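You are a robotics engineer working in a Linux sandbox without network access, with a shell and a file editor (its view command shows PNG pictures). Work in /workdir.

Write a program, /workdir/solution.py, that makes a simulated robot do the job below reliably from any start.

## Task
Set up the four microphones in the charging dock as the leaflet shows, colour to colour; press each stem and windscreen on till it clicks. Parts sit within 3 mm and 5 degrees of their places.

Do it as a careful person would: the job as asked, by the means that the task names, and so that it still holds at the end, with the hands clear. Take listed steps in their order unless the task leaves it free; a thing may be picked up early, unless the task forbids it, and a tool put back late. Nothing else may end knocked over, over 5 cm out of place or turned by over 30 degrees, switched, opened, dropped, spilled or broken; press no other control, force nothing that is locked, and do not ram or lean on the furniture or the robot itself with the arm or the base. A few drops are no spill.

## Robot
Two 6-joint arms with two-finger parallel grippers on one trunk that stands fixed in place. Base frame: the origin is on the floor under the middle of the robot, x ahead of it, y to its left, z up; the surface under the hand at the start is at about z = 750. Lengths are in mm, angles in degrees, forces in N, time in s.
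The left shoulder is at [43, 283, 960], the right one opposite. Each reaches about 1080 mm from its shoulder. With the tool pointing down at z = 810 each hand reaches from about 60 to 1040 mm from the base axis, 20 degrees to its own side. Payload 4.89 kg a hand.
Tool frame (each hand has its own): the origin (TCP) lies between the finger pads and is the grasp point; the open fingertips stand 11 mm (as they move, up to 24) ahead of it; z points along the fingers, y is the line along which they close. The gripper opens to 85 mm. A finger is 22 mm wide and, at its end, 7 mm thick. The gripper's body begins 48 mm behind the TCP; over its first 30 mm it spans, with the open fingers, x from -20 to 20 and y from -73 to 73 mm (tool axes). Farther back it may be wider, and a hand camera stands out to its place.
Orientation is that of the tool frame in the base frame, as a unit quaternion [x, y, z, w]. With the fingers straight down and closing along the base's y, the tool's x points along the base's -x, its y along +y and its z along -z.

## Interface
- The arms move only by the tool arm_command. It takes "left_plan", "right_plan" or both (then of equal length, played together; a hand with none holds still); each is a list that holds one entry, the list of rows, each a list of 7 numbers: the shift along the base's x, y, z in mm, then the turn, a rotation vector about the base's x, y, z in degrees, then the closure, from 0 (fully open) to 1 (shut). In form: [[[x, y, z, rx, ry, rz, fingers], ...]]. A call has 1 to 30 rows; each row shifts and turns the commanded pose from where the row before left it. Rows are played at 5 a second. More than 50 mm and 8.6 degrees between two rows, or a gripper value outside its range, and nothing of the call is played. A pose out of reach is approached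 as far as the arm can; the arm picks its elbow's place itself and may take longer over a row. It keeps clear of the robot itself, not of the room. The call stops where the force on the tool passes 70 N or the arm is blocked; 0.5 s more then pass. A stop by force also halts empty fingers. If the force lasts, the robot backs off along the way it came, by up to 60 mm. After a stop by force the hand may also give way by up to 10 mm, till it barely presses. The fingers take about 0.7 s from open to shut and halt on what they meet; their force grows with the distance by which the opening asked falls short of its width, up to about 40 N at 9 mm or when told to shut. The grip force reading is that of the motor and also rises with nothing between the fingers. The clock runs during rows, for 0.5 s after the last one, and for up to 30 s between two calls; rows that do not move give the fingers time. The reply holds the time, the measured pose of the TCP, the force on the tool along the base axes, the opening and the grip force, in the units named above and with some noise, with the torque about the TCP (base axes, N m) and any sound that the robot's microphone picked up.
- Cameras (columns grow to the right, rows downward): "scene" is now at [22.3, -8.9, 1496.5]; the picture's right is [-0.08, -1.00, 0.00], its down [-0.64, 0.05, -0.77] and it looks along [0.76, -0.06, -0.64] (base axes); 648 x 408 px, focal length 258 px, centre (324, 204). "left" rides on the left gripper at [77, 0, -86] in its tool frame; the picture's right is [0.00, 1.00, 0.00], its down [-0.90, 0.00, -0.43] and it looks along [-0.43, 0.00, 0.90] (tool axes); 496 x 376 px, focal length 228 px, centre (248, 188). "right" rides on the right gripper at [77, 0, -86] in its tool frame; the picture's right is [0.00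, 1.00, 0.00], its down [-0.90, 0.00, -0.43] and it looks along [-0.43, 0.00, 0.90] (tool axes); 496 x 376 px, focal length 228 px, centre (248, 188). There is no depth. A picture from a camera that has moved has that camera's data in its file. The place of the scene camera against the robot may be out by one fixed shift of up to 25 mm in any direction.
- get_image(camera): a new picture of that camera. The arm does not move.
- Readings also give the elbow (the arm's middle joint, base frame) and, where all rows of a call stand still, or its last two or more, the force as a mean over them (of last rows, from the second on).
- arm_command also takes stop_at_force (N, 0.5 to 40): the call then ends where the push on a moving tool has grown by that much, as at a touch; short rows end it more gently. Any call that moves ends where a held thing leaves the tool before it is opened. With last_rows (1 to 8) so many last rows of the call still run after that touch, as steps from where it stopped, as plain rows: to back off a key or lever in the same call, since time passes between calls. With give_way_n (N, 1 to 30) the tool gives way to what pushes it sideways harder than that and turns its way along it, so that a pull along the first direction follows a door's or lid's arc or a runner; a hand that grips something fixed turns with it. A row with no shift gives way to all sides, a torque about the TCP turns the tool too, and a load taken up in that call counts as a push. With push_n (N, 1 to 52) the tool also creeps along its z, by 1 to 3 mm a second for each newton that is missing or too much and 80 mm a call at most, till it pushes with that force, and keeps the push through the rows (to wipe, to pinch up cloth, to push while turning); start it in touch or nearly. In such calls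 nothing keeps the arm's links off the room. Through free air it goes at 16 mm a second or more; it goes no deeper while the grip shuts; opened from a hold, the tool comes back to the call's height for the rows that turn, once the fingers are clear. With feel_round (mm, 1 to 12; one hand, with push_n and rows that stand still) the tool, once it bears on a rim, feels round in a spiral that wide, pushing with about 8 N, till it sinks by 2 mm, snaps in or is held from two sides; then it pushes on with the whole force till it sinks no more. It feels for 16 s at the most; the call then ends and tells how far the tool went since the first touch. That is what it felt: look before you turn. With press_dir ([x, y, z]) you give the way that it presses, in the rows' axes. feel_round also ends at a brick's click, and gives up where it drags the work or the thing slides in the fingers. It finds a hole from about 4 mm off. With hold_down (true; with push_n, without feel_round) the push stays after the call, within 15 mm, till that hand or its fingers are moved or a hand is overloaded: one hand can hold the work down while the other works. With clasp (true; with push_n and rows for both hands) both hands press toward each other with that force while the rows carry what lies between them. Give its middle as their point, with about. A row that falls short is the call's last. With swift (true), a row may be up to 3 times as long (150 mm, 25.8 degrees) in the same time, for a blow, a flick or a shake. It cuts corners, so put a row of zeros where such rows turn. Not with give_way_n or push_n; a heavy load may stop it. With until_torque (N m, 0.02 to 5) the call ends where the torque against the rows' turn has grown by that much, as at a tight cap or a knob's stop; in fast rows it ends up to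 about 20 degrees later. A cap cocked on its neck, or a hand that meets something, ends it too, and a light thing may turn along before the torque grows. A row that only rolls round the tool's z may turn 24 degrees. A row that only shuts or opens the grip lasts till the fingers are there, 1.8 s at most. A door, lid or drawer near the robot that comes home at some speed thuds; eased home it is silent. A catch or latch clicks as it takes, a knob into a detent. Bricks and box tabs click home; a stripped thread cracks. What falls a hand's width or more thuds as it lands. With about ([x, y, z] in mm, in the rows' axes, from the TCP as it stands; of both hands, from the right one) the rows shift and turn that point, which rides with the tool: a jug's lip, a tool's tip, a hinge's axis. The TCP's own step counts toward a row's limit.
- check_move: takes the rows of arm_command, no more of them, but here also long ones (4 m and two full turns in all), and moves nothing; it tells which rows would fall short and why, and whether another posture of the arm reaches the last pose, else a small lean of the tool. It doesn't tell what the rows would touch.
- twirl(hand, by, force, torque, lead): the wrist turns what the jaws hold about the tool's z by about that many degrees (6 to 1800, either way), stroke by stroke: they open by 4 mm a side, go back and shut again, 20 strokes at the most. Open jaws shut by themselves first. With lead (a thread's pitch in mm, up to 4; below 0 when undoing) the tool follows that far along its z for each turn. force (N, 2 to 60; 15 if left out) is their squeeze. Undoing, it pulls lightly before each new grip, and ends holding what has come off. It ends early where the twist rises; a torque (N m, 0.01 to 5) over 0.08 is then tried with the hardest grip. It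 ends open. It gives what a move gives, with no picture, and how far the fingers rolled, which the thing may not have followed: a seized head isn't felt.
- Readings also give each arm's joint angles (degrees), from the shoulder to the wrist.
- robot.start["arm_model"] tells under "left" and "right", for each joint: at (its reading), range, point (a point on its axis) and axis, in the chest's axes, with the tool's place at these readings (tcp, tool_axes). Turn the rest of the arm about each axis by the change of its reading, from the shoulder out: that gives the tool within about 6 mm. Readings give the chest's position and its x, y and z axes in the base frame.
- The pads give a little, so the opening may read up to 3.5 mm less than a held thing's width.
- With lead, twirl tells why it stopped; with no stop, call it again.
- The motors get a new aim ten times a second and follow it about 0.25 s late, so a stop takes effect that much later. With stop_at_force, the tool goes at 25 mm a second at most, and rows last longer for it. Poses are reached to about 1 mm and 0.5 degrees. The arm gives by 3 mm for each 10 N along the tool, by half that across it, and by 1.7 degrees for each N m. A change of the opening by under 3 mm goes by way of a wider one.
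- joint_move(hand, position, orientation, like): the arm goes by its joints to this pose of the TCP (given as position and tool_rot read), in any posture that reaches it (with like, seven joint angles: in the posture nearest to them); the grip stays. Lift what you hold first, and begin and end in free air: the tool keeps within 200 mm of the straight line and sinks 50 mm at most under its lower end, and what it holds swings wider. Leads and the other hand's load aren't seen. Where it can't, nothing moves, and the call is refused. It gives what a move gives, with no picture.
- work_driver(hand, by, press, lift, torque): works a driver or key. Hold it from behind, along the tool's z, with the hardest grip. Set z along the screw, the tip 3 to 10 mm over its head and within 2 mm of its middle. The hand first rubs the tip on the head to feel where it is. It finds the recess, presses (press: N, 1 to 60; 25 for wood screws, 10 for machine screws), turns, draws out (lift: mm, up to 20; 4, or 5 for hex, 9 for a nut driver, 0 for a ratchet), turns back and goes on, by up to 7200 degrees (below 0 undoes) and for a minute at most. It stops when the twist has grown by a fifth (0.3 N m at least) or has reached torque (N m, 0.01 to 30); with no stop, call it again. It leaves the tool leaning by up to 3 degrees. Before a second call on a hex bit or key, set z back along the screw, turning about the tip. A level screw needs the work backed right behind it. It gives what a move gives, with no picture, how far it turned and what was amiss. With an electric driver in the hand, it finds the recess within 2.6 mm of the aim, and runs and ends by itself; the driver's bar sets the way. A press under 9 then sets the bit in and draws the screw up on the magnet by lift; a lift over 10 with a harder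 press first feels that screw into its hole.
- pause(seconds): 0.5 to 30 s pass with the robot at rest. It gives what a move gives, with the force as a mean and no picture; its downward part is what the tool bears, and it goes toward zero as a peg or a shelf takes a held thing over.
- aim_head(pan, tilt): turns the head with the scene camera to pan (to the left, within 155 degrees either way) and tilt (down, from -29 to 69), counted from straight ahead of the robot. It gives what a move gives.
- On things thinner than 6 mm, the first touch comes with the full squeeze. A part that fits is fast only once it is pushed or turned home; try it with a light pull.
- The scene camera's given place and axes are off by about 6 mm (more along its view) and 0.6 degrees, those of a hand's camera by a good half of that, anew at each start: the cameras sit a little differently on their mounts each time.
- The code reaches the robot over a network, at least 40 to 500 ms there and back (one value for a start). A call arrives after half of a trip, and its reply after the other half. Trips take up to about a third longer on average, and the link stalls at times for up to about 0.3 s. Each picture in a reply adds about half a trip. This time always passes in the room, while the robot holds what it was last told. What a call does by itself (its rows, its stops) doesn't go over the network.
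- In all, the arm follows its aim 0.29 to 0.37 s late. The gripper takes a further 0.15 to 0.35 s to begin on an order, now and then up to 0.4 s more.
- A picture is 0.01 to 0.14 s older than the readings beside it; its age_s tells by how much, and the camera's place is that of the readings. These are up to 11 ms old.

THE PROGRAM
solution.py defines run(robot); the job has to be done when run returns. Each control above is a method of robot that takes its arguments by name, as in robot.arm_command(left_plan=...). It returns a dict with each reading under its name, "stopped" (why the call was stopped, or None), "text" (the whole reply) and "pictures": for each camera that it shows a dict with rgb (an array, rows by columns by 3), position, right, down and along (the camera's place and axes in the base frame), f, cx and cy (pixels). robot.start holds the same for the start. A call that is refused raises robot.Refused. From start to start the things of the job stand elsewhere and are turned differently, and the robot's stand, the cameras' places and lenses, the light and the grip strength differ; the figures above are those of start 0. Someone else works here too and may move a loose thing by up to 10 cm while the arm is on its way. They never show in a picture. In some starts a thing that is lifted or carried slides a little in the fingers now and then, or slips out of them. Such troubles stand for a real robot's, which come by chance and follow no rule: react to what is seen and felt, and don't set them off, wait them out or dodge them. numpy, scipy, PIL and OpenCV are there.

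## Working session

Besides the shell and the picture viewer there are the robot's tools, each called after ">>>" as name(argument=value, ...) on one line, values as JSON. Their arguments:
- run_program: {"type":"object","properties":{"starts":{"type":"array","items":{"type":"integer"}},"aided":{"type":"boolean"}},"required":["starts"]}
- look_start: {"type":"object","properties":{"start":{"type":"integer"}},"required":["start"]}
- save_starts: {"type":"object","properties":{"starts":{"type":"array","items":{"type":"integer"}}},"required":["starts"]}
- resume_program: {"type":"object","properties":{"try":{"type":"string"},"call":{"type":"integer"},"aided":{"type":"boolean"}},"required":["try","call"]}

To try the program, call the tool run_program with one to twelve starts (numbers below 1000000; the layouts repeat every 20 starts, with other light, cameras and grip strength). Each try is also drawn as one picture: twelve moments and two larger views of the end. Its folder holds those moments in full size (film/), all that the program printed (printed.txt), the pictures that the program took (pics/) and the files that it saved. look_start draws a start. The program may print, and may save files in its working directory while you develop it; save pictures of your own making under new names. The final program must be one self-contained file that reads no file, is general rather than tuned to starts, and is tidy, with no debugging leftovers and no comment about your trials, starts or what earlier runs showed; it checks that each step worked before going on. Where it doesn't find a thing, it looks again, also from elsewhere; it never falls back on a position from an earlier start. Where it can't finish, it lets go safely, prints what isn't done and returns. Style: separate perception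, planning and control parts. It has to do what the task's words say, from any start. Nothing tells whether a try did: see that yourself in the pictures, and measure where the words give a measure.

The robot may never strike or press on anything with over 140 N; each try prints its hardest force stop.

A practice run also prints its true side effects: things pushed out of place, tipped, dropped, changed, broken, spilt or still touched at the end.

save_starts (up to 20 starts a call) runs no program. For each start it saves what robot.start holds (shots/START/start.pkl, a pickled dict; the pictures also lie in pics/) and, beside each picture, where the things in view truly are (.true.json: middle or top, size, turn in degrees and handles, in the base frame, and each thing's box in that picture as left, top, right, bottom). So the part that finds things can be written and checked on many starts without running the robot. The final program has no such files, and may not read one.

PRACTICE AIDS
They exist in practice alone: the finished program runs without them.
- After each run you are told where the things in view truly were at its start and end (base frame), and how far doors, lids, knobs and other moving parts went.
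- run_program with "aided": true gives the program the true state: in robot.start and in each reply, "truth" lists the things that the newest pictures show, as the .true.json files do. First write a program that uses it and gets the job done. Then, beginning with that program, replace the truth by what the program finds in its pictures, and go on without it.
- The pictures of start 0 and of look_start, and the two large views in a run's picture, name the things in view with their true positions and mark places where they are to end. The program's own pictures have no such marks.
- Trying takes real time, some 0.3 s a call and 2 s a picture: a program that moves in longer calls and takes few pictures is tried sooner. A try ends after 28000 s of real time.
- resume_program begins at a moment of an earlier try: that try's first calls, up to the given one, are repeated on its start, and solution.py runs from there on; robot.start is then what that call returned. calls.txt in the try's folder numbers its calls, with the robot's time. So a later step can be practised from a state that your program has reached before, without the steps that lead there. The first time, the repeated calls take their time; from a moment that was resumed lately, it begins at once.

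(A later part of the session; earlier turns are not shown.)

```bash
cd /workdir && cat src/2_search.py
```

```text
def footprint(view, patch, z):
    """Middle, long side, short side and long side's yaw of a patch that lies on the level z."""
    middle, (a, b), angle = cv2.minAreaRect(view.on_level(patch, z)[:, :2].astype(np.float32))
    return np.array(middle), max(a, b), min(a, b), angle if a > b else angle + 90


def find_dock(view):
    """The dock, known by four labels of different colours in an even row."""
    z = TABLE_Z + DOCK_HEIGHT
    labels = {}
    for colour in COLOURS:
        shapes = [footprint(view, patch, z) for patch in patches(view.mask(colour))]
        labels[colour] = [middle for middle, long, short, _ in shapes if 38 < long < 60 and 7 < short < 23]
    best = None
    for middles in itertools.product(*labels.values()):
        middles = np.array(middles)
        order = np.argsort(-middles[:, 1])
        across = unit(middles[order[0]] - middles[order[-1]])
        expected = middles.mean(0) + np.outer(bay_offset(np.arange(4)), across)
        if np.abs(middles[order] - expected).max() > 10:
            continue
        pose = pose_of([*middles.mean(0), z], np.degrees(np.arctan2(-across[0], across[1])))
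        colours = [COLOURS[index] for index in order]
        dock = Thing("dock", None, pose @ pose_of((-LABEL_X, 0, 0)), dock_pieces(colours))
        result = fit(dock, [view], doubt=(30, 30, 15, 0.1, 0.1, 10), reaches=WIDE)
        if result.good(0.5) and (best is None or result.support > best[0]):
            best = result.support, dock.at(result.pose), colours
    return best and best[1:]



def find_leaflet(views, dock):
    """The middle of the leaflet's lower edge: the long, straight line behind the dock."""
    poses = np.array([dock.pose @ pose_of((x, 0, -DOCK_HEIGHT), yaw)
                      for x in np.arange(158, 250, 1.5) for yaw in np.arange(-12, 12.1, 0.5)])
    lines = apply_all(poses, box([0], np.linspace(-190, 190, 40), [0]))
    merits = np.zeros(len(poses))
    for view in views:
        pixels = view.project(lines)
        along = unit(pixels[:, -1] - pixels[:, 0]) @ (1, 1j)
        merits -= (view.sample(view.field("any", 1.5), pixels) * along[:, None].conj() ** 2).real.sum(1)
    return poses[merits.argmax()] @ pose_of(pitch=LEAFLET_LEAN)


def turns(yaws, pitches, rolls):
    return Rotation.from_euler("ZYX", box(yaws, pitches, rolls), degrees=True).as_matrix()


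# The attitudes in which a coloured part is tried, and the points of it that may be amid a patch.
ATTITUDES = {"base": turns(np.arange(0, 360, 12), np.arange(-90, 91, 22.5), np.arange(0, 360, 30)),
             "stem": turns(np.arange(0, 360, 4), np.arange(0, 181, 3), [0]),
             "windscreen": turns(np.arange(0, 360, 20), np.arange(0, 181, 15), [0])}
ANCHORS = {"base": [(0, 0, 34), (0, 25, 33), (0, -25, 33)],
           "stem": [(0, 0, 30), (0, 0, 146)], "windscreen": [(0, 0, 20)]}
CONVINCING = {"base": 0.7, "battery": 0.72, "stem": 0.7, "windscreen": 0.85}
# Straight edges of a battery, each along the y of its frame: under the band, and down a side.
BATTERY_EDGES = (pose_of((-6.2, 0, 30)), pose_of((6.2, 17.55, 20), roll=90))


def colour_spots(views, colour, known, table):
    """Points at which two or more views show a patch of this colour that no known thing explains."""
    centres, depths = [], []
    for view in views:
        shapes = patches(view.mask(colour) & ~view.cover(known, colour, 2), 8)
        hulls = [cv2.convexHull(shape.astype(np.int32)) for shape in shapes]
        filled = cv2.drawContours(np.zeros(view.size[::-1], np.uint8), hulls, -1, 1, cv2.FILLED)
        centres.append([(shape.min(0) + shape.max(0)) / 2 for shape in shapes])
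        depths.append((distance_transform_edt(filled) - 1.0).clip(-1, None) * view.open_to_view)
    spots = []
    for index, view in enumerate(views):
        for centre in centres[index]:
            ray = view.on_level(centre, table + np.arange(2.0, 250.0)[:, None])
            votes = np.array([other.sample(depth, other.project(ray)) for other, depth in zip(views, depths)])
            votes[index] = 0
            best = gaussian_filter1d((np.sign(votes) * np.sqrt(np.abs(votes))).sum(0), 2).argmax()
            if votes[:, best].max() > 0 and all(np.linalg.norm(spot - ray[best]) > 8 for spot in spots):
                spots.append(ray[best])
    return np.reshape(spots, (-1, 3))


def colour_guesses(kind, spots):
    """Poses that put a coloured piece of a part on one of the spots."""
    attitudes = ATTITUDES[kind]
    return np.reshape([poses_of(spot - attitudes @ anchor, attitudes)
                       for spot in spots for anchor in ANCHORS[kind]], (-1, 4, 4))


def battery_guesses(view, levels):
    """Poses that put a level edge of a battery on a line in the picture, and its foot on a level."""
    grey = np.clip(255 * (view.cues["light"].clip(0) / 255) ** 0.7, 0, 255).astype(np.uint8)
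    lines = cv2.createLineSegmentDetector(scale=1.0).detect(grey)[0]
    lines = np.zeros((0, 2, 2)) if lines is None else lines.reshape(-1, 2, 2)
    lines = lines[view.sample(view.open_to_view, lines.mean(1))]
    corners = battery_pieces(None)[0].corners
    guesses = []
    for edge, pitch, level in itertools.product(BATTERY_EDGES, range(0, 360, 18), levels):
        attitude = pose_of(pitch=pitch) @ inverse(edge)
        ends = view.on_level(lines, level - apply(attitude, corners)[:, 2].min())
        along = ends[:, 1] - ends[:, 0]
        fitting = np.abs(np.linalg.norm(along, axis=1) - 34) < 8
        for half_turn in (0, 180):
            yaws = np.degrees(np.arctan2(-along[fitting, 0], along[fitting, 1])) + half_turn
            guesses.append(poses_of(ends[fitting].mean(1), turns(yaws, [0], [0])) @ attitude)
    return np.concatenate(guesses)


def label_contrasts(views, poses):
    """For many poses of a battery: how many times lighter its label looks than its band."""
    total, weight = np.zeros(len(poses)), np.full(len(poses), 1e-6)
    for view, side in itertools.product(views, (-1, 1)):
        points = apply_all(poses, box([6.2 * side], np.linspace(-13, 13, 5), (35, 26, 14)))
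        pixels = view.project(points)
        greys = np.log(view.sample(view.cues["light"], pixels).clip(0) + 3).reshape(-1, 5, 3)
        contrast = np.sort(greys[..., 1:].max(2) - greys[..., 0], axis=1)[:, 1].clip(-1, 1.2)
        facing = (unit(view.pose[:3, 3] - points[:, 6]) * side * poses[:, :3, 0]).sum(1)
        share = (facing - 0.2).clip(0) * view.sample(view.open_to_view, pixels).all(1)
        total, weight = total + share * contrast, weight + share
    return np.exp(total / np.maximum(weight, 0.15))


COMPASS = disc(0, 0, 0, 1, 12)[:, :2]


def rough_merits(views, thing, poses, blur):
    """For many poses at once: how much of the outline runs along edges, whatever may hide it."""
    merits = np.zeros(len(poses))
    for piece in thing.pieces:
        if piece.cue is None or piece.radius < 9:
            continue
        corners = apply_all(poses, piece.corners[::3 if len(piece.corners) > 8 else 1])
        for view in views:
            pixels = view.project(corners)
            ring = np.take_along_axis(pixels, (pixels @ COMPASS.T).argmax(1)[..., None], axis=1)
            sides = np.roll(ring, -1, axis=1) - ring
            normals = sides[..., 1] - 1j * sides[..., 0]
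            if piece.cue == "any":
                normals = normals ** 2 / (np.abs(normals) + 1e-9)
            found = np.mean([view.sample(view.field(piece.cue, blur), ring + share * sides)
                             for share in (0.15, 0.5, 0.85)], axis=0)
            merit = (found * normals.conj()).real.sum(1) * view.local(corners[:, 0])[:, 2] / view.focal
            if piece.facing is not None:
                merit *= (unit(view.pose[:3, 3] - corners[:, 0]) * (poses[:, :3, :3] @ piece.facing)).sum(1) > 0.1
            merits += merit
    return merits


def best_few(thing, poses, merits, count, apart=10.0):
    """The poses of most merit, no two of them alike."""
    marks = [(0, 0, 0), (0, 0, HEIGHTS[thing.kind])] + [(40, 0, 0)] * (thing.kind == "base")
    order = np.argsort(-merits)[:3000]
    placed = apply_all(poses[order], np.array(marks, float))
    chosen = []
    while len(order) and len(chosen) < count:
        chosen.append(order[0])
        unlike = np.linalg.norm(placed - placed[0], axis=2).max(1) > apart
        order, placed = order[unlike], placed[unlike]
    return poses[chosen]


def climb(views, thing, poses, count):
    """Pick the likeliest of the guessed poses and nudge them uphill."""
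    blurs = (1.5, 1.5, 1.0) if thing.kind == "battery" else (3.0, 2.0, 1.5)
    merits = np.concatenate([rough_merits(views, thing, poses[first:first + 4000], blurs[0])
                             for first in range(0, len(poses), 4000)])
    poses = best_few(thing, poses, merits, 5 * count)
    middle = pose_of((0, 0, HEIGHTS[thing.kind] / 2))
    random = np.random.default_rng(0)
    for blur, size in zip(blurs, (2.5, 1.6, 1.0)):
        steps = size * random.normal(size=(60, 6)) * np.linspace(0, 1.3, 60)[:, None]
        nudges = poses_of(steps[:, :3], Rotation.from_rotvec(steps[:, 3:] / max(30, middle[2, 3])).as_matrix())
        trials = poses[:, None] @ middle @ nudges @ inverse(middle)
        merits = rough_merits(views, thing, trials.reshape(-1, 4, 4), blur).reshape(len(poses), -1)
        poses = trials[np.arange(len(poses)), merits.argmax(1)]
    merits = merits.max(1)
    if thing.kind == "battery":
        merits *= label_contrasts(views, poses) > 1.6
    return best_few(thing, poses[merits > 0], merits[merits > 0], count)


def lowest_point(thing):
    feet = [piece.corners for piece in thing.pieces if piece.facing is None] + [np.zeros((1, 3))]
    return apply(thing.pose, np.vstack(feet))[:, 2].min()


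def at_rest(thing, levels, up):
    """The pose nearest to a thing's in which this axis of it points up and its foot is on a level."""
    turn = Rotation.align_vectors([UP], [thing.pose[:3, :3] @ up])[0].as_rotvec()
    about = pose_of(thing.middle)
    pose = about @ twist_of((0, 0, 0), turn) @ inverse(about) @ thing.pose
    gaps = np.array(levels) - lowest_point(thing.at(pose))
    gap = gaps[np.abs(gaps).argmin()]
    return raised(pose, gap) if abs(gap) < 7 else None


def settle(thing, views, others, levels):
    """Fit a guess freely; prefer a pose at rest, and most of all an upright one, if it does as well."""
    free = fit(thing, views, others, (10, 10, 10, 20, 20, 20), (5, 4, 2.5, 2, 2), pose_of(thing.middle))
    best, most = free, free.support
    up = free.pose[2, :3]
    if thing.kind in ROUND:
        nearest = unit(up * (1, 1, 0) if abs(up[2]) < 0.7 else up * (0, 0, 1))
    else:
        nearest = unit(up * (np.abs(up) == np.abs(up).max()))
    upright = nearest[2] > 0.5
    options = [(nearest, 0.15 if upright else 0.1)] + [(UP, 0.15)] * (thing.kind == "windscreen" and not upright)
    for axis, bonus in options if free.support > 0.3 else ():
        pose = at_rest(thing.at(free.pose), levels, axis)
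        if pose is not None:
            result = fit(thing.at(pose), views, others, (5, 5, 0.3, 0.1, 0.1, 10))
            if result.support + bonus > most:
                best, most = result, result.support + bonus
    return Fit(best.pose, most, best.count)


def overlap(a, b):
    """Whether one thing reaches well into another."""
    axis = np.outer(np.linspace(3, HEIGHTS[a.kind] - 3, 9), UP)
    points = np.column_stack([apply(inverse(b.pose) @ a.pose, axis), np.ones(len(axis))])
    return any(piece.planes is not None and (points @ piece.planes.T).max(1).min() < -1 for piece in b.pieces)


def guesses_for(thing, views, known, levels, allowed):
    """Poses worth trying for a part: on or just over the table, and away from the known parts."""
    if thing.kind == "battery":
        poses = np.concatenate([battery_guesses(view, [*levels, levels[0] + 44]) for view in views])
        poses = poses[label_contrasts(views, poses) > 1.4]
    else:
        spots = colour_spots(views, thing.colour, known, levels[0])
        poses = colour_guesses(thing.kind, spots[allowed(spots)])
    ends = apply_all(poses, np.outer([0, 0.5, 1], HEIGHTS[thing.kind] * UP))
    lowest = ends[..., 2].min(1) - levels[0]
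    poses, middles = (array[(lowest > -8) & (lowest < 65) & allowed(ends[:, 1])] for array in (poses, ends[:, 1]))
    for other in known:
        if other.kind == thing.kind:
            poses, middles = (array[np.linalg.norm(middles - other.middle, axis=1) > 12] for array in (poses, middles))
    return poses


def search(kind, colour, views, known, table, allowed):
    """The parts of one kind and colour that the views show besides the known things, the surest first."""
    thing = Thing(kind, colour, np.eye(4))
    levels = table + np.array([0.0, TRAY_HEIGHT + (2 if kind == "stem" else 0)])
    poses = guesses_for(thing, views, known, levels, allowed)
    if len(poses) == 0:
        return []
    poses = climb(views, thing, poses, 24 if kind == "battery" else 5)
    results = [settle(thing.at(pose), views, known, levels) for pose in poses]
    found = []
    for result in sorted(results, key=lambda result: (0.45 - result.support) * result.count):
        part = Thing(kind, colour, result.pose)
        if (result.good(CONVINCING[kind]) and allowed(part.middle)
                and not any(overlap(part, other) for other in known + found)
                and (kind != "battery" or label_contrasts(views, part.pose[None])[0] > 1.6)):
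            found.append(part)
    return found


STEADY = (3, 3, 0.3, 0.2, 0.2, 3)       # the doubt about a part that has not been disturbed,
ASKEW = (8, 8, 3, 4, 4, 8)              # about one that may have been,
SEATED = (2, 2, 3, 0.3, 0.3, 3)         # and about one that has been put in its seat
SEARCH_RADIUS = 270.0


def review(scene, views):
    """Check the known parts against the views, and forget those that are gone."""
    for part in list(scene.parts):
        result = fit(part, views, scene.parts, STEADY)
        if result.count > 150 and result.support < (0.3 if part.done else 0.55):
            scene.parts.remove(part)
        elif not part.done and result.good(0.75) and distance(result.pose, part.pose) > 2:
            part.pose = result.pose


def discover(scene, views, target):
    """Look for the missing parts in their seats, and then round the target."""
    def allowed(points):
        return scene.on_table(points) & (np.linalg.norm(points[..., :2] - target[:2], axis=-1) < SEARCH_RADIUS)

    for kind, colour in itertools.product(KINDS, COLOURS):
        if scene.due(kind, colour) and (kind, None if kind == "battery" else colour) in scene.missing():
            part = Thing(kind, None if kind == "battery" else colour, scene.seat(kind, colour))
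            result = fit(part, views, scene.parts, SEATED, WIDE)
            if result.good(0.75) and result.count > 100:
                scene.parts.append(part.at(result.pose))
    for kind, colour in dict.fromkeys(scene.missing()):
        found = search(kind, colour, views, [scene.dock, *scene.parts], scene.table, allowed)
        scene.parts += found[:scene.missing().count((kind, colour))]
```

```bash
cd /workdir && cat src/3_planning.py
```

```text
# ============================================================== planning
#
# The arm and what it holds are covered with balls, the room with rounded
# boxes.  A pose will do if the arm reaches it and the balls stay clear.

UPPER_ARM, FOREARM, WRIST_LINK, WRIST_TO_TCP = 425.0, 392.0, 100.0, 242.0
WRIST_OFFSET, UPPER_ARM_OFFSET, FOREARM_OFFSET = 134.0, 138.0, 7.0
REACH_RESERVE = 10.0
ROLL_LIMIT = 168.0
ROW_SHIFT, ROW_TURN = 40.0, 7.5
WIDE_GAP = 40.0         # wider gaps are not told apart


class Arm:
    """The kinematics of one arm, elbow up."""

    def __init__(self, hand, start):
        self.side = 1.0 if hand == "left" else -1.0
        self.foot = np.add(start["arm_model"][hand]["point"][0], start["chest position"])

    def solve(self, tools):
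        """For each tool pose: the reach left over, and balls (middles, radii) on the links."""
        forward = tools[:, :3, 2]
        wrist = tools[:, :3, 3] - WRIST_TO_TCP * forward
        flat = wrist[:, :2] - self.foot[:2]
        span = np.maximum(np.linalg.norm(flat, axis=1), WRIST_OFFSET + 1)
        heading = np.arctan2(flat[:, 1], flat[:, 0]) + self.side * np.arcsin(WRIST_OFFSET / span)
        ahead = np.column_stack([np.cos(heading), np.sin(heading), np.zeros(len(tools))])
        leftward = np.cross(UP, ahead)
        inward = -self.side * leftward
        link = np.cross(forward, leftward)
        bent = (np.linalg.norm(link, axis=1) > 0.4) & (forward[:, 2] < -0.2)
        link = unit(link)
        knuckle = wrist - WRIST_LINK * link
        out, up = ((knuckle - self.foot) * ahead).sum(1), knuckle[:, 2] - self.foot[2]
        chord = np.hypot(out, up)
        cosine = (chord ** 2 + UPPER_ARM ** 2 - FOREARM ** 2) / (2 * chord * UPPER_ARM)
        rise = np.arctan2(up, out) + np.arccos(cosine.clip(-1, 1))
        elbow = self.foot + UPPER_ARM * (np.cos(rise)[:, None] * ahead + np.sin(rise)[:, None] * UP)
        roll = np.degrees(np.arccos((-(tools[:, :3, 0] * link).sum(1)).clip(-1, 1)))
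        spare = np.where(bent & (roll < ROLL_LIMIT) & (out > 250), UPPER_ARM + FOREARM - chord, -np.inf)
        forearm_end = knuckle + (FOREARM_OFFSET - WRIST_OFFSET) * inward
        links = [(self.foot + UPPER_ARM_OFFSET * inward, elbow + UPPER_ARM_OFFSET * inward, 50, 12),
                 (elbow + UPPER_ARM_OFFSET * inward, elbow, 62, 4),
                 (elbow + FOREARM_OFFSET * inward, forearm_end, 44, 12),
                 (forearm_end - 20 * inward, knuckle, 46, 5),
                 (knuckle - 20 * link, wrist, 46, 4),
                 (wrist - 20 * forward, wrist + 140 * forward, 42, 9)]
        middles = np.concatenate([np.linspace(a, b, count, axis=1) for a, b, _, count in links], axis=1)
        return spare, middles, np.concatenate([np.full(count, radius) for _, _, radius, count in links])

    def coordinates(self, tool):
        """Position, yaw, pitch and roll of a tool pose; the yaw is cut where the wrist's range ends."""
        angles = Rotation.from_matrix((tool @ FINGERS_DOWN)[:3, :3]).as_euler("ZYX", degrees=True)
        flat = tool[:2, 3] - self.foot[:2]
        heading = np.degrees(np.arctan2(flat[1], flat[0])) + 9 * self.side
        angles[0] = (angles[0] - heading + 180) % 360 + heading - 180
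        return np.concatenate([tool[:3, 3], angles])


def tools_at(coordinates):
    turns = Rotation.from_euler("ZYX", coordinates[:, 3:], degrees=True).as_matrix()
    return poses_of(coordinates[:, :3], turns) @ FINGERS_DOWN


def gripper_balls(opening):
    """Rows of x, y, z, radius in the tool frame."""
    half, tip = opening / 2, fingertip(opening)
    balls = [(82, 0, -97, 23), (52, 0, -100, 14), (0, 0, -70, 24)]
    for side in (-1, 1):
        balls += [(x, side * (half + y), tip - 1, 1) for x in (-10, 10) for y in (1, 6)]
        balls += [(x, side * (half + 3.5), tip - back, 3.5) for x in (-7.5, 0, 7.5) for back in (3.5, 10)]
        balls += [(x, side * (half + 5.5), tip - 19, 6) for x in (-5, 5)]
        balls += [(x, side * (half + 7.5), tip - 30, 8) for x in (-4, 4)]
        balls += [(0, side * (half + 13), tip - 46, 15), (0, side * (28 + 0.7 * half), -52, 18),
                  (0, side * 26, -70, 24), (0, side * (46 + 0.25 * half), -72, 19)]
    return np.array(balls, float)


def balls_along(points, radius):
    return np.column_stack([points, np.full(len(points), radius)])


PART_BALLS = {
    "base": balls_along(box(np.linspace(-36, 36, 5), (-17, 0, 17), (8, 26)), 9),
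    "battery": balls_along(box([0], (-12, 0, 12), (6, 20, 34)), 7.5),
    "stem": balls_along(box([0], [0], np.linspace(7, 170, 14)), 8),
    "windscreen": balls_along(box([0], [0], (13, 27)), 14.5)}

# Middle, half sizes and rounding of a box round each part.
PART_BOXES = {"base": ((0, 0, 17), (44, 25, 17), 0), "battery": ((0, 0, 20), (7, 18, 20), 0),
              "stem": ((0, 0, 88.5), (0, 0, 81), 7.5), "windscreen": ((0, 0, 20), (1, 1, 7), 13)}


def obstacle(pose, middle, half, rounding=0.0):
    return pose @ pose_of(middle), np.array(half, float), rounding


def obstacle_of(part):
    return obstacle(part.pose, *PART_BOXES[part.kind])


def box_gaps(boxes, middles, radii):
    """For each ball the gap to the nearest of the boxes, up to WIDE_GAP."""
    gaps = np.full(len(middles), WIDE_GAP)
    lowest = middles[:, 2] - radii - WIDE_GAP
    for pose, half, rounding in boxes:
        near = np.flatnonzero(lowest < pose[2, 3] + np.abs(pose[2, :3]) @ half + rounding)
        over = np.abs((middles[near] - pose[:3, 3]) @ pose[:3, :3]) - half
        outside = np.sqrt((over.clip(0) ** 2).sum(1)) + over.max(1, initial=-np.inf).clip(None, 0)
        gaps[near] = np.minimum(gaps[near], outside - rounding - radii[near])
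    return gaps


class Checker:
    """Tells how clear of the obstacles one arm is, with a given opening and load."""

    def __init__(self, arm, obstacles, opening, load=None):
        self.arm, self.obstacles = arm, obstacles
        self.balls = gripper_balls(opening)
        if load is not None:
            kind, in_hand = load
            carried = PART_BALLS[kind]
            self.balls = np.vstack([self.balls, balls_along(apply(in_hand, carried[:, :3]), carried[0, 3])])

    def gaps(self, tools):
        """The least gap at each tool pose; -inf where it is out of reach."""
        tools = np.asarray(tools)
        spare, links, radii = self.arm.solve(tools)
        reached = spare >= REACH_RESERVE
        result = np.full(len(tools), -np.inf)
        if reached.any():
            middles = np.concatenate([links[reached], apply_all(tools[reached], self.balls[:, :3])], axis=1)
            radii = np.tile(np.concatenate([radii, self.balls[:, 3]]), len(middles))
            gaps = box_gaps(self.obstacles, middles.reshape(-1, 3), radii)
            result[reached] = gaps.reshape(len(middles), -1).min(1)
        return result


def travel(a, b):
    """The length of a move between two sets of coordinates, with turns counted in."""
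    return max(np.linalg.norm(b[:3] - a[:3]), ROW_SHIFT / ROW_TURN * np.linalg.norm(b[3:] - a[3:]))


def detours(start, goal, start_axis, goal_axis):
    """Ways between two sets of coordinates, each as the list of its corners."""
    def moved(corner, shift):
        return corner + np.concatenate([shift, np.zeros(3)])

    ways = [[start, goal]]
    for level in max(start[2], goal[2]) + np.array([0, 30, 70, 120, 180]):
        rise, over, fall = (moved(corner, (level - corner[2]) * UP)
                            for corner in (start, (start + goal) / 2, goal))
        ways.append([start, rise, fall, goal])
        for shift in itertools.product((-260, -170, -100, -50, 0, 60), (-130, -60, 0, 60, 130), [0]):
            ways += [[start, rise, moved(over, shift), fall, goal], [start, moved(over, shift), goal]]
        for back in (50, 100, 180):
            leave, enter = moved(rise, (-back, 0, 0)), moved(fall, (-back, 0, 0))
            ways += [[start, rise, leave, enter, fall, goal], [start, leave, enter, goal],
                     [start, rise, enter, goal], [start, leave, fall, goal]]
    for out, back in itertools.product((0, 60, 130), (0, 60, 130)):
        leave, enter = moved(start, -out * start_axis), moved(goal, -back * goal_axis)
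        ways.append([start, leave, enter, goal])
        for shift in itertools.product((-220, -110, 0), [0], (50, 120)):
            ways.append([start, leave, moved((leave + enter) / 2, shift), enter, goal])
    return [[start] + [b for a, b in zip(way, way[1:]) if travel(a, b) > 0.01] for way in ways]


def route(checker, start, goal):
    """The tool poses, one for each row, of a short and roomy way; None if there is no clear one."""
    at_start, at_goal = checker.gaps([start, goal])
    if at_goal < 0:
        return None
    ends = [checker.arm.coordinates(pose) for pose in (start, goal)]
    if travel(*ends) < 1:
        return [goal]
    legs = {}

    def leg(a, b):
        key = (*a.round(1), *b.round(1))
        if key not in legs:
            points = np.linspace(a, b, int(travel(a, b) / 8) + 2)
            gaps = checker.gaps(tools_at(points))
            needed = np.full(len(points), 3.0)
            for end, gap in zip(ends, (at_start, at_goal)):
                needed = np.minimum(needed, gap - 1 + 0.05 * np.linalg.norm(points - end, axis=1))
            if not np.isfinite(at_start):           # the start itself may lie at the end of the reach
                needed = np.where(np.linalg.norm(points - ends[0], axis=1) < 30, -np.inf, 3.0)
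            toll = (18 / gaps.clip(3)) ** 3 - (18 / WIDE_GAP) ** 3
            cost = travel(a, b) * (1 + toll.mean()) + 25 if (gaps >= needed).all() else np.inf
            legs[key] = cost, points, gaps
        return legs[key]

    def length(corners):
        return sum(travel(a, b) + 25 for a, b in zip(corners, corners[1:]))

    best, least = None, np.inf
    for way in sorted(detours(*ends, start[:3, 2], goal[:3, 2]), key=length):
        cost = length(way)
        for a, b in zip(way, way[1:]):
            if cost < least:
                cost += leg(a, b)[0] - length([a, b])
        if cost < least:
            best, least = way, cost
    return best and schedule([leg(a, b)[1:] for a, b in zip(best, best[1:])])


def schedule(legs):
    """Rows along the legs (points, gaps): slow at corners and where there is little room."""
    points = np.vstack([legs[0][0][:1]] + [leg_points[1:] for leg_points, _ in legs])
    speeds = [8.0]
    for _, gaps in legs:
        speeds += [*np.clip(1.5 * gaps[1:-1], 6, ROW_SHIFT), 8.0]
    tools = tools_at(points)
    turns = Rotation.from_matrix(tools[1:, :3, :3] @ tools[:-1, :3, :3].transpose(0, 2, 1)).magnitude()
    steps = np.maximum(np.linalg.norm(np.diff(points[:, :3], axis=0), axis=1),
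                       ROW_SHIFT / ROW_TURN * np.degrees(turns))
    along = np.concatenate([[0], np.cumsum(steps)])
    speeds = np.sqrt((np.square(speeds) + 30 * np.abs(along[:, None] - along)).min(1))
    times = np.concatenate([[0], np.cumsum(2 * steps / (speeds[1:] + speeds[:-1]))])
    ticks = np.linspace(0, times[-1], int(times[-1]) + 2)[1:]
    return list(tools_at(np.column_stack([np.interp(ticks, times, column) for column in points.T])))


CARRIERS = {"battery": "base", "stem": "base", "windscreen": "stem"}


class Scene:
    """What is known of the table: the dock, the parts, and what stands round them."""

    def __init__(self):
        self.dock, self.colours = None, ()
        self.leaflet = None     # the middle of its lower edge; z runs up its face
        self.parts, self.trays = [], []
        self.surveyed = False

    @property
    def table(self):
        return TABLE_Z if self.dock is None else self.dock.pose[2, 3] - DOCK_HEIGHT

    def part(self, kind, colour):
        return next((part for part in self.parts if (part.kind, part.colour) == (kind, colour)), None)

    def done(self, kind, colour):
        part = self.part(kind, colour)
        return part is not None and part.done

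    def loose(self, kind, colour):
        """The parts that would do for a seat, the nearest to the robot first; batteries have no colour."""
        parts = [part for part in self.parts if part.kind == kind and part.colour in (colour, None) and not part.done]
        return sorted(parts, key=lambda part: part.pose[0, 3])

    def missing(self):
        """Kind and colour of the parts whose place is not known."""
        wanted = [(kind, colour) for kind in ("base", "stem", "windscreen") for colour in COLOURS
                  if self.part(kind, colour) is None]
        return wanted + [("battery", None)] * (len(COLOURS) - sum(part.kind == "battery" for part in self.parts))

    def due(self, kind, colour):
        """Whether a seat is there and still empty."""
        return not self.done(kind, colour) and (kind == "base" or self.done(CARRIERS[kind], colour))

    def carrier(self, kind, colour):
        """The thing that a part goes in or on."""
        return self.dock if kind == "base" else self.part(CARRIERS[kind], colour)

    def seat(self, kind, colour):
        """The pose in which a part belongs, on what is already there."""
        offset = {"base": (0, bay_offset(self.colours.index(colour)), -BAY_DEPTH),
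                  "battery": (SLOT_X, 0, BASE_HEIGHT - SLOT_DEPTH),
                  "stem": (SOCKET_X, 0, BASE_HEIGHT - PLUG_LENGTH), "windscreen": (0, 0, COLLAR_TOP)}[kind]
        return self.carrier(kind, colour).pose @ pose_of(offset)

    def off_seat(self, part, colour):
        """How far a part is from its seat: sideways, upward and in angle."""
        seat = self.seat(part.kind, colour)
        shift = part.middle - part.at(seat).middle
        turned = tilt_of(inverse(seat) @ part.pose) if part.kind in ROUND else min(
            angle_between(seat @ pose_of(yaw=spin), part.pose) for spin in HANDLING[part.kind].spins)
        return np.linalg.norm(shift[:2]), shift[2], turned

    def seated(self, part, colour):
        sideways, upward, turned = self.off_seat(part, colour)
        return sideways < 3 and abs(upward) < 4 and turned < 5

    def record(self, part, colour):
        """Note that a part is home; its height is then that of its seat."""
        part.pose = raised(part.pose, self.seat(part.kind, colour)[2, 3] - part.pose[2, 3])
        part.colour, part.done = colour, True

    def on_table(self, points):
        """Whether a part may be at these points: near the dock and not a picture on the leaflet."""
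        sheet = apply(inverse(self.leaflet), points)
        printed = (sheet[..., 0] > -12) & (np.abs(sheet[..., 1]) < 245)
        return ~printed & (np.linalg.norm(points[..., :2] - self.dock.pose[:2, 3], axis=-1) < 620)

    def place_trays(self):
        """Work out the trays from the rows of parts that stand on them."""
        shapes = {"base": [((0, 0, 10), (150, 54, 10))],
                  "stem": [((0, 47, 10), (145, 62, 10)), ((0, 0, 28), (145, 15, 8)),
                           ((0, 87, 24), (145, 22, 4)), ((0, 41, 27), (122, 5, 7))]}
        self.trays = []
        for kind, boxes in shapes.items():
            feet = [part.pose[:2, 3] for part in self.parts if part.kind == kind and tilt_of(part.pose) < 12
                    and abs(part.pose[2, 3] - self.table - TRAY_HEIGHT) < 6]
            row = row_of(feet)
            if row is not None:
                tray = pose_of([*row[0], self.table], row[1])
                others = [part.pose[:3, 3] for part in self.parts if part.kind == "windscreen"]
                if others and np.median(apply(inverse(tray), others)[:, 1]) < 0:
                    tray = tray @ pose_of(yaw=180)
                self.trays += [obstacle(tray, *shape) for shape in boxes]

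    def obstacles(self, without=()):
        ground = pose_of((0, 0, self.table))
        boxes = [obstacle(ground, (1300, 0, -50), (950, 1200, 50)),
                 obstacle(ground, (260, 0, 0), (50, 1000, 185), 15)]         # the backs of chairs
        if not self.surveyed:
            boxes.append(obstacle(ground, (900, 0, 0), (330, 1000, 205)))
        if self.dock is not None:
            boxes += [obstacle(self.dock.pose, (-5.5, 0, -11), (62, 148, 11)),
                      obstacle(self.leaflet, (0, 0, 150), (0, 220, 152), 8)]
        return boxes + self.trays + [obstacle_of(part) for part in self.parts if part not in without]


def row_of(spots):
    """Middle and yaw of the row of four places on which most of the spots lie, or None."""
    places = np.arange(4) - 1.5
    best, most = None, 1.5
    for a, b in itertools.combinations(sorted(spots, key=tuple), 2):
        along = unit(b - a)
        for place in places:
            middle = a - place * TRAY_PITCH * along
            row = middle + np.outer(places * TRAY_PITCH, along)
            misses = np.linalg.norm(row[:, None] - np.array(spots), axis=2).min(1)
            merit = (1 - (misses / 8) ** 2).clip(0).sum()
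            if merit > most:
                best, most = (middle, np.degrees(np.arctan2(along[1], along[0]))), merit
    return best


@dataclass(frozen=True)
class Hold:
    """One way to pinch a part."""
    height: float       # on the part's axis, where the pads bear
    beyond: tuple       # how far the fingertips may reach past that, the best first
    width: float
    opening: float      # of the fingers on their way to the part and back
    yaws: tuple = (0,)
    cost: float = 0.0


@dataclass(frozen=True)
class Handling:
    """How one kind of part is held and put in."""
    holds: tuple
    spins: tuple        # turns about its axis that leave it the same
    depth: float        # how far it goes into its seat
    clicks: bool = False


ANY_SPIN = tuple(range(-180, 180, 15))
HANDLING = {
    "base": Handling((Hold(25, (9, 5), 50, 62, (0, 180)),), (0,), BAY_DEPTH),
    "battery": Handling((Hold(34, (5.5, 2, -2.5), 36, 45), Hold(34, (5.5, 2), 14, 25, (90,), 0.8),
                         Hold(27, (0, -2.5), 36, 45, cost=1.0)), (0, 180), SLOT_DEPTH),
    "stem": Handling((Hold(165, (10, 4, -3), 11.2, 30), Hold(112, (8, 2, -3), 7.4, 28, cost=1.0),
                      Hold(75, (8, 2, -3), 7.4, 28, cost=1.5)), ANY_SPIN, PLUG_LENGTH, True),
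    "windscreen": Handling((Hold(19, (11, 7, 4), 28, 40),), ANY_SPIN, STEM_LENGTH - COLLAR_TOP, True)}
APPROACH = 42.0         # over the grip, while the part is looked at
LIFT = 52.0             # how far a part is raised before it is carried
HOVER = 14.0            # over the rim of the seat, while the last picture is taken


@dataclass
class Grip:
    hold: Hold
    pose: np.ndarray    # of the tool, in the frame of the part
    short: float        # how far over its seat the part is let go, to slide home
    cost: float


def grips_on(kind):
    """All the grips on one kind of part, the most natural first."""
    grips = []
    for hold in HANDLING[kind].holds:
        tip = fingertip(hold.width)
        for (rank, beyond), yaw, lean in itertools.product(enumerate(hold.beyond), hold.yaws, range(-60, 76, 5)):
            pose = tool_pose((0, 0, hold.height), yaw, lean) @ pose_of((0, 0, beyond - tip))
            corner = apply(pose, [(-11, 0, tip), (11, 0, tip)])[:, 2].min()
            short = max(0.0, SLOT_DEPTH + 2 - corner) if kind == "battery" else 0.0
            cost = hold.cost + 0.7 * rank + 0.08 * abs(lean) + 0.02 * max(0, -lean) + 0.15 * short
            grips.append(Grip(hold, pose, short, cost))
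    return sorted(grips, key=lambda grip: grip.cost)


GRIPS = {kind: grips_on(kind) for kind in KINDS}


@dataclass
class Transfer:
    """How one hand takes a part to a goal."""
    hand: str
    grip: Grip
    pick: np.ndarray    # the tool's pose in the frame of the part
    spin: np.ndarray    # the part's pose in the frame of the goal
    merit: float


def ease(checker, tools, height):
    """How well the arm gets down to each tool pose from this height; -inf if not at all."""
    gaps = checker.gaps(tools)
    merits = np.full(len(tools), -np.inf)
    free = np.flatnonzero(gaps >= 0.5)
    if len(free):
        column = np.concatenate([raised(tools[free], z) for z in np.linspace(0, height, 6)[1:]])
        above = checker.gaps(column).reshape(-1, len(free))
        least = np.minimum(gaps[free], above.min(0))
        spare = checker.arm.solve(column)[0].reshape(-1, len(free)).min(0)
        turned = np.abs([checker.arm.coordinates(tool)[3] for tool in tools[free]])
        merit = (0.25 * least.clip(0, 4) + 0.05 * above[-1].clip(0, 20) + 0.04 * spare.clip(0, 25)
                 - 0.004 * turned)
        merits[free] = np.where(least >= 0.5, merit, -np.inf)
    return merits


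BEST_EASE = 3.0


def plan_transfer(scene, arms, part, goal, depth, hands=HANDS):
    """The best way for one hand to pick a part up and bring it down at the goal, or None."""
    spins = np.array([pose_of(yaw=spin) for spin in HANDLING[part.kind].spins])
    others = scene.obstacles(without=[part])
    best = None
    for grip in GRIPS[part.kind]:
        if best is not None and 2 * BEST_EASE - grip.cost <= best.merit:
            break
        for hand in hands:
            arm, opening = arms[hand], grip.hold.opening
            at_pick = part.pose @ spins @ grip.pose
            picks = ease(Checker(arm, others + [obstacle_of(part)], opening), at_pick, LIFT)
            if not np.isfinite(picks.max()):
                continue
            short = min(grip.short, depth)
            at_goal = raised(goal @ spins @ grip.pose, short)
            places = ease(Checker(arm, others + [obstacle_of(part.at(raised(goal, short)))], opening),
                          at_goal, max(APPROACH, depth + HOVER - short))
            merit = picks.max() + places.max() - grip.cost
            if not np.isfinite(merit) or (best is not None and merit <= best.merit + 0.02):
                continue
            pick, place = picks.argmax(), places.argmax()
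            in_part = spins[pick] @ grip.pose
            loaded = Checker(arm, others, grip.hold.width, (part.kind, inverse(in_part)))
            if route(loaded, raised(at_pick[pick], LIFT), raised(at_goal[place], depth + HOVER - short)):
                best = Transfer(hand, grip, in_part, spins[place] @ inverse(spins[pick]), merit)
    return best


def free_spots(scene, part):
    """Places on the table in front of the dock where a part can stand with room round it."""
    boxes = scene.obstacles(without=[part])[2:]
    spots = [shifted(scene.dock.pose, (x, 0, -DOCK_HEIGHT)) for x in (-200, -270)]
    spots = [shifted(spot, (0, y - spot[1, 3], 0)) for spot in spots for y in (0, 90, -90, 180, -180)]
    return [spot for spot in spots if box_gaps(boxes, spot[None, :3, 3], np.array([55.0]))[0] > 20]


def plan_relay(scene, arms, part, seat):
    """A place to stand a part on, and the way there, from which it can then go to its seat; or None."""
    if part.kind == "stem":
        return None
    for spot, yaw in itertools.product(free_spots(scene, part)[:3], (0, 90, -90)):
        goal = spot @ pose_of(yaw=yaw)
        first = plan_transfer(scene, arms, part, goal, 0)
        if first is None:
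            return None
        pose, part.pose = part.pose, goal
        second = plan_transfer(scene, arms, part, seat, HANDLING[part.kind].depth)
        part.pose = pose
        if second is not None:
            return goal, first
    return None


def viewpoint(checker, camera, target, yaw, lean, ranges):
    """A tool pose that shows the target just above the fingers, or None."""
    sight = unit(np.array([0.0, -0.15, 1.0]))
    tools = []
    for extra, reach in itertools.product((0, 10, 20, 30), ranges):
        tool = tool_pose((0, 0, 0), yaw, lean + extra)
        tools.append(shifted(tool, target - apply(tool @ camera.mount, reach * sight)))
    return next((tool for tool, gap in zip(tools, checker.gaps(tools)) if gap > 15), None)
```

```bash
cd /workdir && cat src/4_control.py src/5_job.py
```

```text
# =============================================================== control

ROWS_PER_CALL = 30
FULL_OPENING = 85.0
STILL = np.zeros(6)


class Trouble(Exception):
    """A step did not work."""


class Hand:
    """One arm with its gripper and camera."""

    def __init__(self, robot, name):
        self.robot, self.name = robot, name
        self.arm = Arm(name, robot.start)
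        self.aim = FULL_OPENING     # the opening that the next rows ask for
        self.load = None            # the part between the fingers
        self.in_hand = None         # its pose in the tool frame
        self.clicked = False
        self.read(robot.start)
        self.camera = Camera(robot.start["pictures"][name], self.pose)

    def read(self, reply):
        self.pose = pose_of(reply[f"{self.name}_position"])
        self.pose[:3, :3] = Rotation.from_quat(reply[f"{self.name}_tool_rot"]).as_matrix()
        self.opening = reply[f"{self.name}_grip_width"]
        self.stopped = reply.get("stopped")
        self.clicked |= "snap" in str(reply.get("heard"))
        if self.load is not None:
            self.load.pose = self.pose @ self.in_hand
            if self.opening < 3 or "left the tool" in (self.stopped or ""):
                self.load = None
                raise Trouble("it slipped out of the fingers")

    def play(self, rows, **options):
        """Play rows of shift and turn; False if they were cut short."""
        rows = [[*map(float, row), 1 - self.aim / FULL_OPENING] for row in rows]
        for first in range(0, len(rows), ROWS_PER_CALL):
            plan = {f"{self.name}_plan": [rows[first:first + ROWS_PER_CALL]]}
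            try:
                self.read(self.robot.arm_command(**plan, **options))
            except self.robot.Refused as refusal:
                raise Trouble(f"a move was refused: {refusal}") from refusal
            if self.stopped:
                return False
        return True

    def follow(self, tools, rest=2):
        """Go through the tool poses, one in each row, and make sure of the last."""
        steps = zip([self.pose, *tools], tools)
        rows = [[*(b - a)[:3, 3], *Rotation.from_matrix(b[:3, :3] @ a[:3, :3].T).as_rotvec(degrees=True)]
                for a, b in steps]
        if not self.play(rows + [STILL] * rest) or distance(self.pose, tools[-1]) > 8:
            raise Trouble(f"the {self.name} hand was held up ({self.stopped or 'it fell short'})")

    def glide(self, goal):
        """A short, slow move in a straight line."""
        count = int(max(distance(self.pose, goal) / 10, angle_between(self.pose, goal) / 2)) + 1
        self.follow(list(tools_at(np.linspace(*map(self.arm.coordinates, (self.pose, goal)), count + 1)[1:])), 1)

    def shift(self, shift, step, rest=1, **options):
        count = int(np.linalg.norm(shift) / step) + 1
        return self.play([[*np.divide(shift, count), 0, 0, 0]] * count + [STILL] * rest, **options)

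    def lower(self, depth, force, step=3):
        """Go down; True if something was touched on the way."""
        return not self.shift(-depth * UP, step, rest=2, stop_at_force=force)

    def rise(self, height):
        """Go straight up, the first part slowly."""
        slow = min(height, 20.0)
        heights = [*np.linspace(0, slow, 4), *np.linspace(slow, height, int((height - slow) / 15) + 2)[1:]]
        self.follow([raised(self.pose, z) for z in heights[1:]], rest=1)

    def trim(self, point, goal):
        """Bring a point of the tool frame to the goal; the joints stick a little, so it may take tries."""
        for _ in range(3):
            error = goal - apply(self.pose, point)
            if np.linalg.norm(error[:2]) < 0.5 and abs(error[2]) < 1.5:
                return
            self.shift(0.8 * error, step=5)

    def feel_in(self):
        """Feel round for the hole on whose rim the load bears, and push it in."""
        self.play([STILL] * 3, push_n=10, feel_round=4, press_dir=[0, 0, -1])

    def move_fingers(self, opening):
        if opening != self.aim:
            self.aim = opening
            self.play([STILL] * 3)

    def release(self, opening):
        self.load = None
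        self.move_fingers(opening)

    def look(self):
        picture = self.robot.get_image(camera=self.name)["pictures"][self.name]
        view = View(picture, self.camera, self.opening)
        self.pose = view.tool
        return view


# =================================================================== job

# Yaw (toward the hand's own side) and lean of the tool for the looks at one place.
CALIBRATION_LOOKS = ((0, 0), (-80, 20), (60, -10), (0, 35), (-30, -15))
SWEEP_LOOKS = ((-75, 10), (-25, 0), (10, 35), (70, 10))
RANGES = (320, 350, 380, 420, 470)
# Places at which to look for parts, in the frame of the dock: first the two trays.
SITES = ((0, 240), (0, -240), (40, 0), (-220, 0), (-200, 280), (-200, -280), (170, 370), (170, -370),
         (-30, 470), (-30, -470))
FIRM = (0.3, 1, 0.3, 0.2, 0.1, 0.2)     # the doubt about a held part, in the tool frame,
SLID = (6, 1.5, 6, 2, 12, 2)            # and about one that has slid between the pads


class Job:
    def __init__(self, robot):
        self.hands = {name: Hand(robot, name) for name in HANDS}
        self.arms = {name: hand.arm for name, hand in self.hands.items()}
        self.scene = Scene()
        self.unswept = []       # the places not looked at since something last went astray
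        self.pressed = set()    # kind and colour of the parts that have clicked
        self.origin = None      # where the part in hand was picked up

    # ---------------------------------------------------------- getting about

    def checker(self, hand, opening=None):
        if hand.load is None:
            return Checker(hand.arm, self.scene.obstacles(), opening or hand.opening)
        obstacles = self.scene.obstacles(without=[hand.load])
        return Checker(hand.arm, obstacles, hand.opening, (hand.load.kind, hand.in_hand))

    def go(self, hand, goal):
        way = route(self.checker(hand), hand.pose, goal)
        if way is None:
            raise Trouble(f"there is no clear way for the {hand.name} hand")
        hand.follow(way)

    def carry(self, hand, pose):
        self.go(hand, pose @ inverse(hand.in_hand))

    def park(self, hand):
        goal = tool_pose((480, hand.arm.side * 480, self.scene.table + 340))
        if distance(hand.pose, goal) > 20:
            self.go(hand, goal)

    def use(self, name):
        """One hand works at a time; the other waits at its side."""
        for hand in self.hands.values():
            if hand.name != name:
                self.park(hand)
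        return self.hands[name]

    # ---------------------------------------------------------------- looking

    def look_at(self, hand, target, looks):
        """Pictures of a place from those of the directions that the hand can get to."""
        views = []
        for yaw, lean in looks:
            tool = viewpoint(self.checker(hand, FULL_OPENING), hand.camera, target, yaw * hand.arm.side, lean, RANGES)
            way = None if tool is None else route(self.checker(hand), hand.pose, tool)
            if way is not None:
                hand.follow(way)
                hand.move_fingers(FULL_OPENING)
                views.append(hand.look())
        return views

    def locate_dock(self):
        scene = self.scene
        for name, x, y in (("right", 750, -80), ("right", 700, -300), ("left", 750, 150), ("left", 600, 0)):
            for view in self.look_at(self.use(name), np.array([x, y, TABLE_Z]), [(0, 0)]):
                found = find_dock(view)
                if found:
                    scene.dock, scene.colours = found
                    scene.leaflet = find_leaflet([view], scene.dock)
                    return
        raise Trouble("the dock was not found")

    def calibrate(self, hand):
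        """Find the true mount of a hand's camera, and with it the dock; return the pictures."""
        dock, views = self.scene.dock, []
        for aside in (40, 0):
            views += self.look_at(hand, apply(dock.pose, (-30, aside * hand.arm.side, 0)), CALIBRATION_LOOKS)
            if len(views) >= 4:
                result = fit(dock, views, (), (30, 30, 15, 0.05, 0.05, 10), (12, *WIDE), calibrate=True)
                if result.good():
                    dock.pose = result.pose
                    return views
        raise Trouble(f"the {hand.name} camera could not be calibrated on the dock")

    def sweep(self, target):
        """Look at a place from several sides and bring the scene up to date."""
        scene = self.scene
        target = np.array([*target[:2], scene.table + 30])
        views = self.look_at(self.use("left" if target[1] > 0 else "right"), target, SWEEP_LOOKS)
        if len(views) >= 2:
            review(scene, views)
            discover(scene, views, target)
            for kind, colour in itertools.product(KINDS, COLOURS):
                if scene.due(kind, colour) and (not HANDLING[kind].clicks or (kind, colour) in self.pressed):
                    for part in scene.loose(kind, colour):
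                        if scene.seated(part, colour):
                            scene.record(part, colour)

    def sites(self):
        return [apply(self.scene.dock.pose, (*site, 0)) for site in SITES]

    def survey(self):
        scene = self.scene
        self.locate_dock()
        views = self.calibrate(self.use("right")) + self.calibrate(self.use("left"))
        scene.leaflet = find_leaflet(views, scene.dock)
        self.unswept = self.sites()
        while self.unswept and scene.missing():
            self.sweep(self.unswept.pop(0))
        scene.place_trays()
        scene.surveyed = True

    # --------------------------------------------------------------- handling

    def grip(self, hand, part, transfer):
        """Look at a part from close by, and shut the fingers on it."""
        hold = transfer.grip.hold
        hand.move_fingers(hold.opening)
        self.go(hand, raised(part.pose @ transfer.pick, APPROACH))
        result = refit(part, [hand.look()], self.scene.parts, STEADY, ASKEW)
        if not result.good(0.55):
            raise Trouble("it is no longer where it was")
        part.pose = result.pose
        goal = part.pose @ transfer.pick
        if self.checker(hand).gaps([goal])[0] < -1.5:
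            raise Trouble("it has shifted, and there is no room for the fingers")
        hand.glide(raised(goal, 22))
        hand.trim((0, 0, 0), raised(goal, 22)[:3, 3])
        hand.lower(hand.pose[2, 3] - goal[2, 3], force=8, step=5)
        if distance(hand.pose, goal) > 4:
            raise Trouble("the fingers did not get down to it")
        in_hand = inverse(hand.pose) @ part.pose
        hand.move_fingers(0)
        if abs(hand.opening - hold.width) > 4.5:
            hand.move_fingers(hold.opening)
            raise Trouble("the fingers did not shut on it as they should")
        hand.load, hand.in_hand, self.origin = part, in_hand, part.pose

    def check_load(self, hand, view):
        """Measure how the part sits in the fingers; True if it has slid."""
        part = hand.load
        part.pose = view.tool @ hand.in_hand
        result = refit(part, [view], self.scene.parts, FIRM, SLID, view.tool @ pose_of((0, 0, 12)))
        if not result.good(0.35):
            raise Trouble("it cannot be made out between the fingers")
        slid = distance(result.pose, part.pose) > 3 or angle_between(result.pose, part.pose) > 2
        part.pose, hand.in_hand = result.pose, inverse(view.tool) @ result.pose
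        return slid

    def line_up(self, hand, colour, spin):
        """Hold the part just over its seat, judged by a picture that shows them both."""
        scene, kind = self.scene, hand.load.kind
        depth = HANDLING[kind].depth
        for _ in range(3):
            self.carry(hand, raised(scene.seat(kind, colour) @ spin, depth + HOVER))
            view = hand.look()
            if not self.check_load(hand, view):
                break
        carrier = scene.carrier(kind, colour)
        result = fit(carrier, [view], scene.parts, (2, 2, 0.2, 0.1, 0.1, 2 if carrier.kind == "base" else 0.1))
        if not result.good(0.45):
            raise Trouble(f"the {carrier} is no longer where it was")
        carrier.pose = result.pose
        entry = raised(scene.seat(kind, colour) @ spin, depth + 3)
        hand.glide(entry @ inverse(hand.in_hand))
        hand.trim(hand.in_hand[:3, 3], entry[:3, 3])

    def push_home(self, hand, colour, short):
        """Lower the part into its seat, and press it till it clicks if it is made to; True if it is in."""
        part = hand.load
        how, level = HANDLING[part.kind], self.scene.seat(part.kind, colour)[2, 3]
        hand.clicked = False
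        hand.lower(part.pose[2, 3] - level - (short or -5), force=6)
        if not hand.clicked and part.pose[2, 3] - level > how.depth - 5:
            hand.feel_in()
        if not hand.clicked and part.pose[2, 3] - level > how.depth - 5:
            return False
        if how.clicks and not hand.clicked:
            hand.lower(part.pose[2, 3] - level + 10, force=22, step=2)
            if not hand.clicked and part.pose[2, 3] - level > 3:
                return False
        self.pressed.add((part.kind, colour))
        return True

    def let_go(self, hand):
        hand.release(hand.opening + 11)
        hand.rise(APPROACH)

    def set_down(self, hand, pose):
        """Stand the part in hand at a pose on the table or on its tray."""
        self.carry(hand, raised(pose, LIFT))
        self.check_load(hand, hand.look())
        hand.glide(raised(pose, 28) @ inverse(hand.in_hand))
        hand.trim(hand.in_hand[:3, 3], raised(pose, 28)[:3, 3])
        hand.lower(28 + 5, force=5)
        self.let_go(hand)

    def install(self, part, colour, transfer):
        scene, how = self.scene, HANDLING[part.kind]
        hand = self.use(transfer.hand)
        sideways, upward, turned = scene.off_seat(part, colour)
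        stuck_in = how.clicks and sideways < 4 and upward < how.depth - 5 and turned < 8
        self.grip(hand, part, transfer)
        if not (stuck_in and self.push_home(hand, colour, 0)):
            hand.rise(LIFT)
            for _ in range(3):
                self.line_up(hand, colour, transfer.spin)
                if self.push_home(hand, colour, transfer.grip.short):
                    break
                hand.rise(scene.seat(part.kind, colour)[2, 3] + how.depth + HOVER - part.pose[2, 3])
            else:
                raise Trouble("it would not go in")
        self.let_go(hand)
        part.pose = scene.seat(part.kind, colour) @ transfer.spin
        result = fit(part, [hand.look()], scene.parts, SEATED)
        if not (result.good(0.55) and scene.seated(part.at(result.pose), colour)):
            raise Trouble("it does not seem to sit right")
        part.pose = result.pose
        scene.record(part, colour)

    def relay(self, part, goal, transfer):
        """Stand a part on the table, to take it anew from there."""
        hand = self.use(transfer.hand)
        self.grip(hand, part, transfer)
        hand.rise(LIFT)
        self.set_down(hand, goal @ transfer.spin)
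        self.sweep(part.middle)

    def free(self, hand):
        """Put back what a hand holds, and get it clear of the things."""
        if hand.load is not None:
            try:
                self.set_down(hand, self.origin)
            except Trouble:
                if hand.load is not None:
                    hand.lower(hand.load.pose[2, 3] - self.scene.table + 20, force=5, step=5)
                    self.let_go(hand)
        elif self.checker(hand).gaps([hand.pose])[0] < 8:
            hand.rise(APPROACH)

    def recover(self, part):
        """After a step with a part has failed, find out how things stand."""
        for hand in self.hands.values():
            self.free(hand)
        self.scene.parts.remove(part)
        self.unswept = sorted(self.sites(), key=lambda site: np.linalg.norm(site - part.middle))
        self.sweep(part.middle)

    # ------------------------------------------------------------ the whole job

    def attempt(self, kind, colour):
        """Try once to fill a seat."""
        scene = self.scene
        while self.unswept and scene.due(kind, colour) and not scene.loose(kind, colour):
            self.sweep(self.unswept.pop(0))
        if not scene.due(kind, colour):
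            return
        parts, seat = scene.loose(kind, colour), scene.seat(kind, colour)
        try:
            for part in parts:
                transfer = plan_transfer(scene, self.arms, part, seat, HANDLING[kind].depth)
                if transfer is not None:
                    return self.install(part, colour, transfer)
            for part in parts:
                relay = plan_relay(scene, self.arms, part, seat)
                if relay is not None:
                    return self.relay(part, *relay)
            print(f"{colour} {kind}: " + ("no grip on it was found" if parts else "it was not found"))
        except Trouble as trouble:
            print(f"{colour} {kind}: {trouble}")
            self.recover(part)

    def assemble(self):
        """The leaflet's steps in their order; in each, the bays farthest from the stems come first."""
        for kind in KINDS:
            for colour in self.scene.colours[::-1] * 2:
                for _ in range(3):
                    try:
                        if self.scene.due(kind, colour):
                            self.attempt(kind, colour)
                    except Trouble as trouble:
                        print(f"{colour} {kind}: {trouble}")

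    def finish(self):
        for hand in self.hands.values():
            try:
                self.free(hand)
                self.park(hand)
            except Trouble as trouble:
                print(trouble)
        undone = [f"{colour} {kind}" for kind in KINDS for colour in COLOURS if not self.scene.done(kind, colour)]
        print("Not done: " + ", ".join(undone) if undone else "All four microphones are set up.")


def run(robot):
    job = Job(robot)
    try:
        job.survey()
        job.assemble()
        job.sweep(job.scene.dock.pose[:3, 3])
        job.assemble()
    except Trouble as trouble:
        print(trouble)
    finally:
        job.finish()
```

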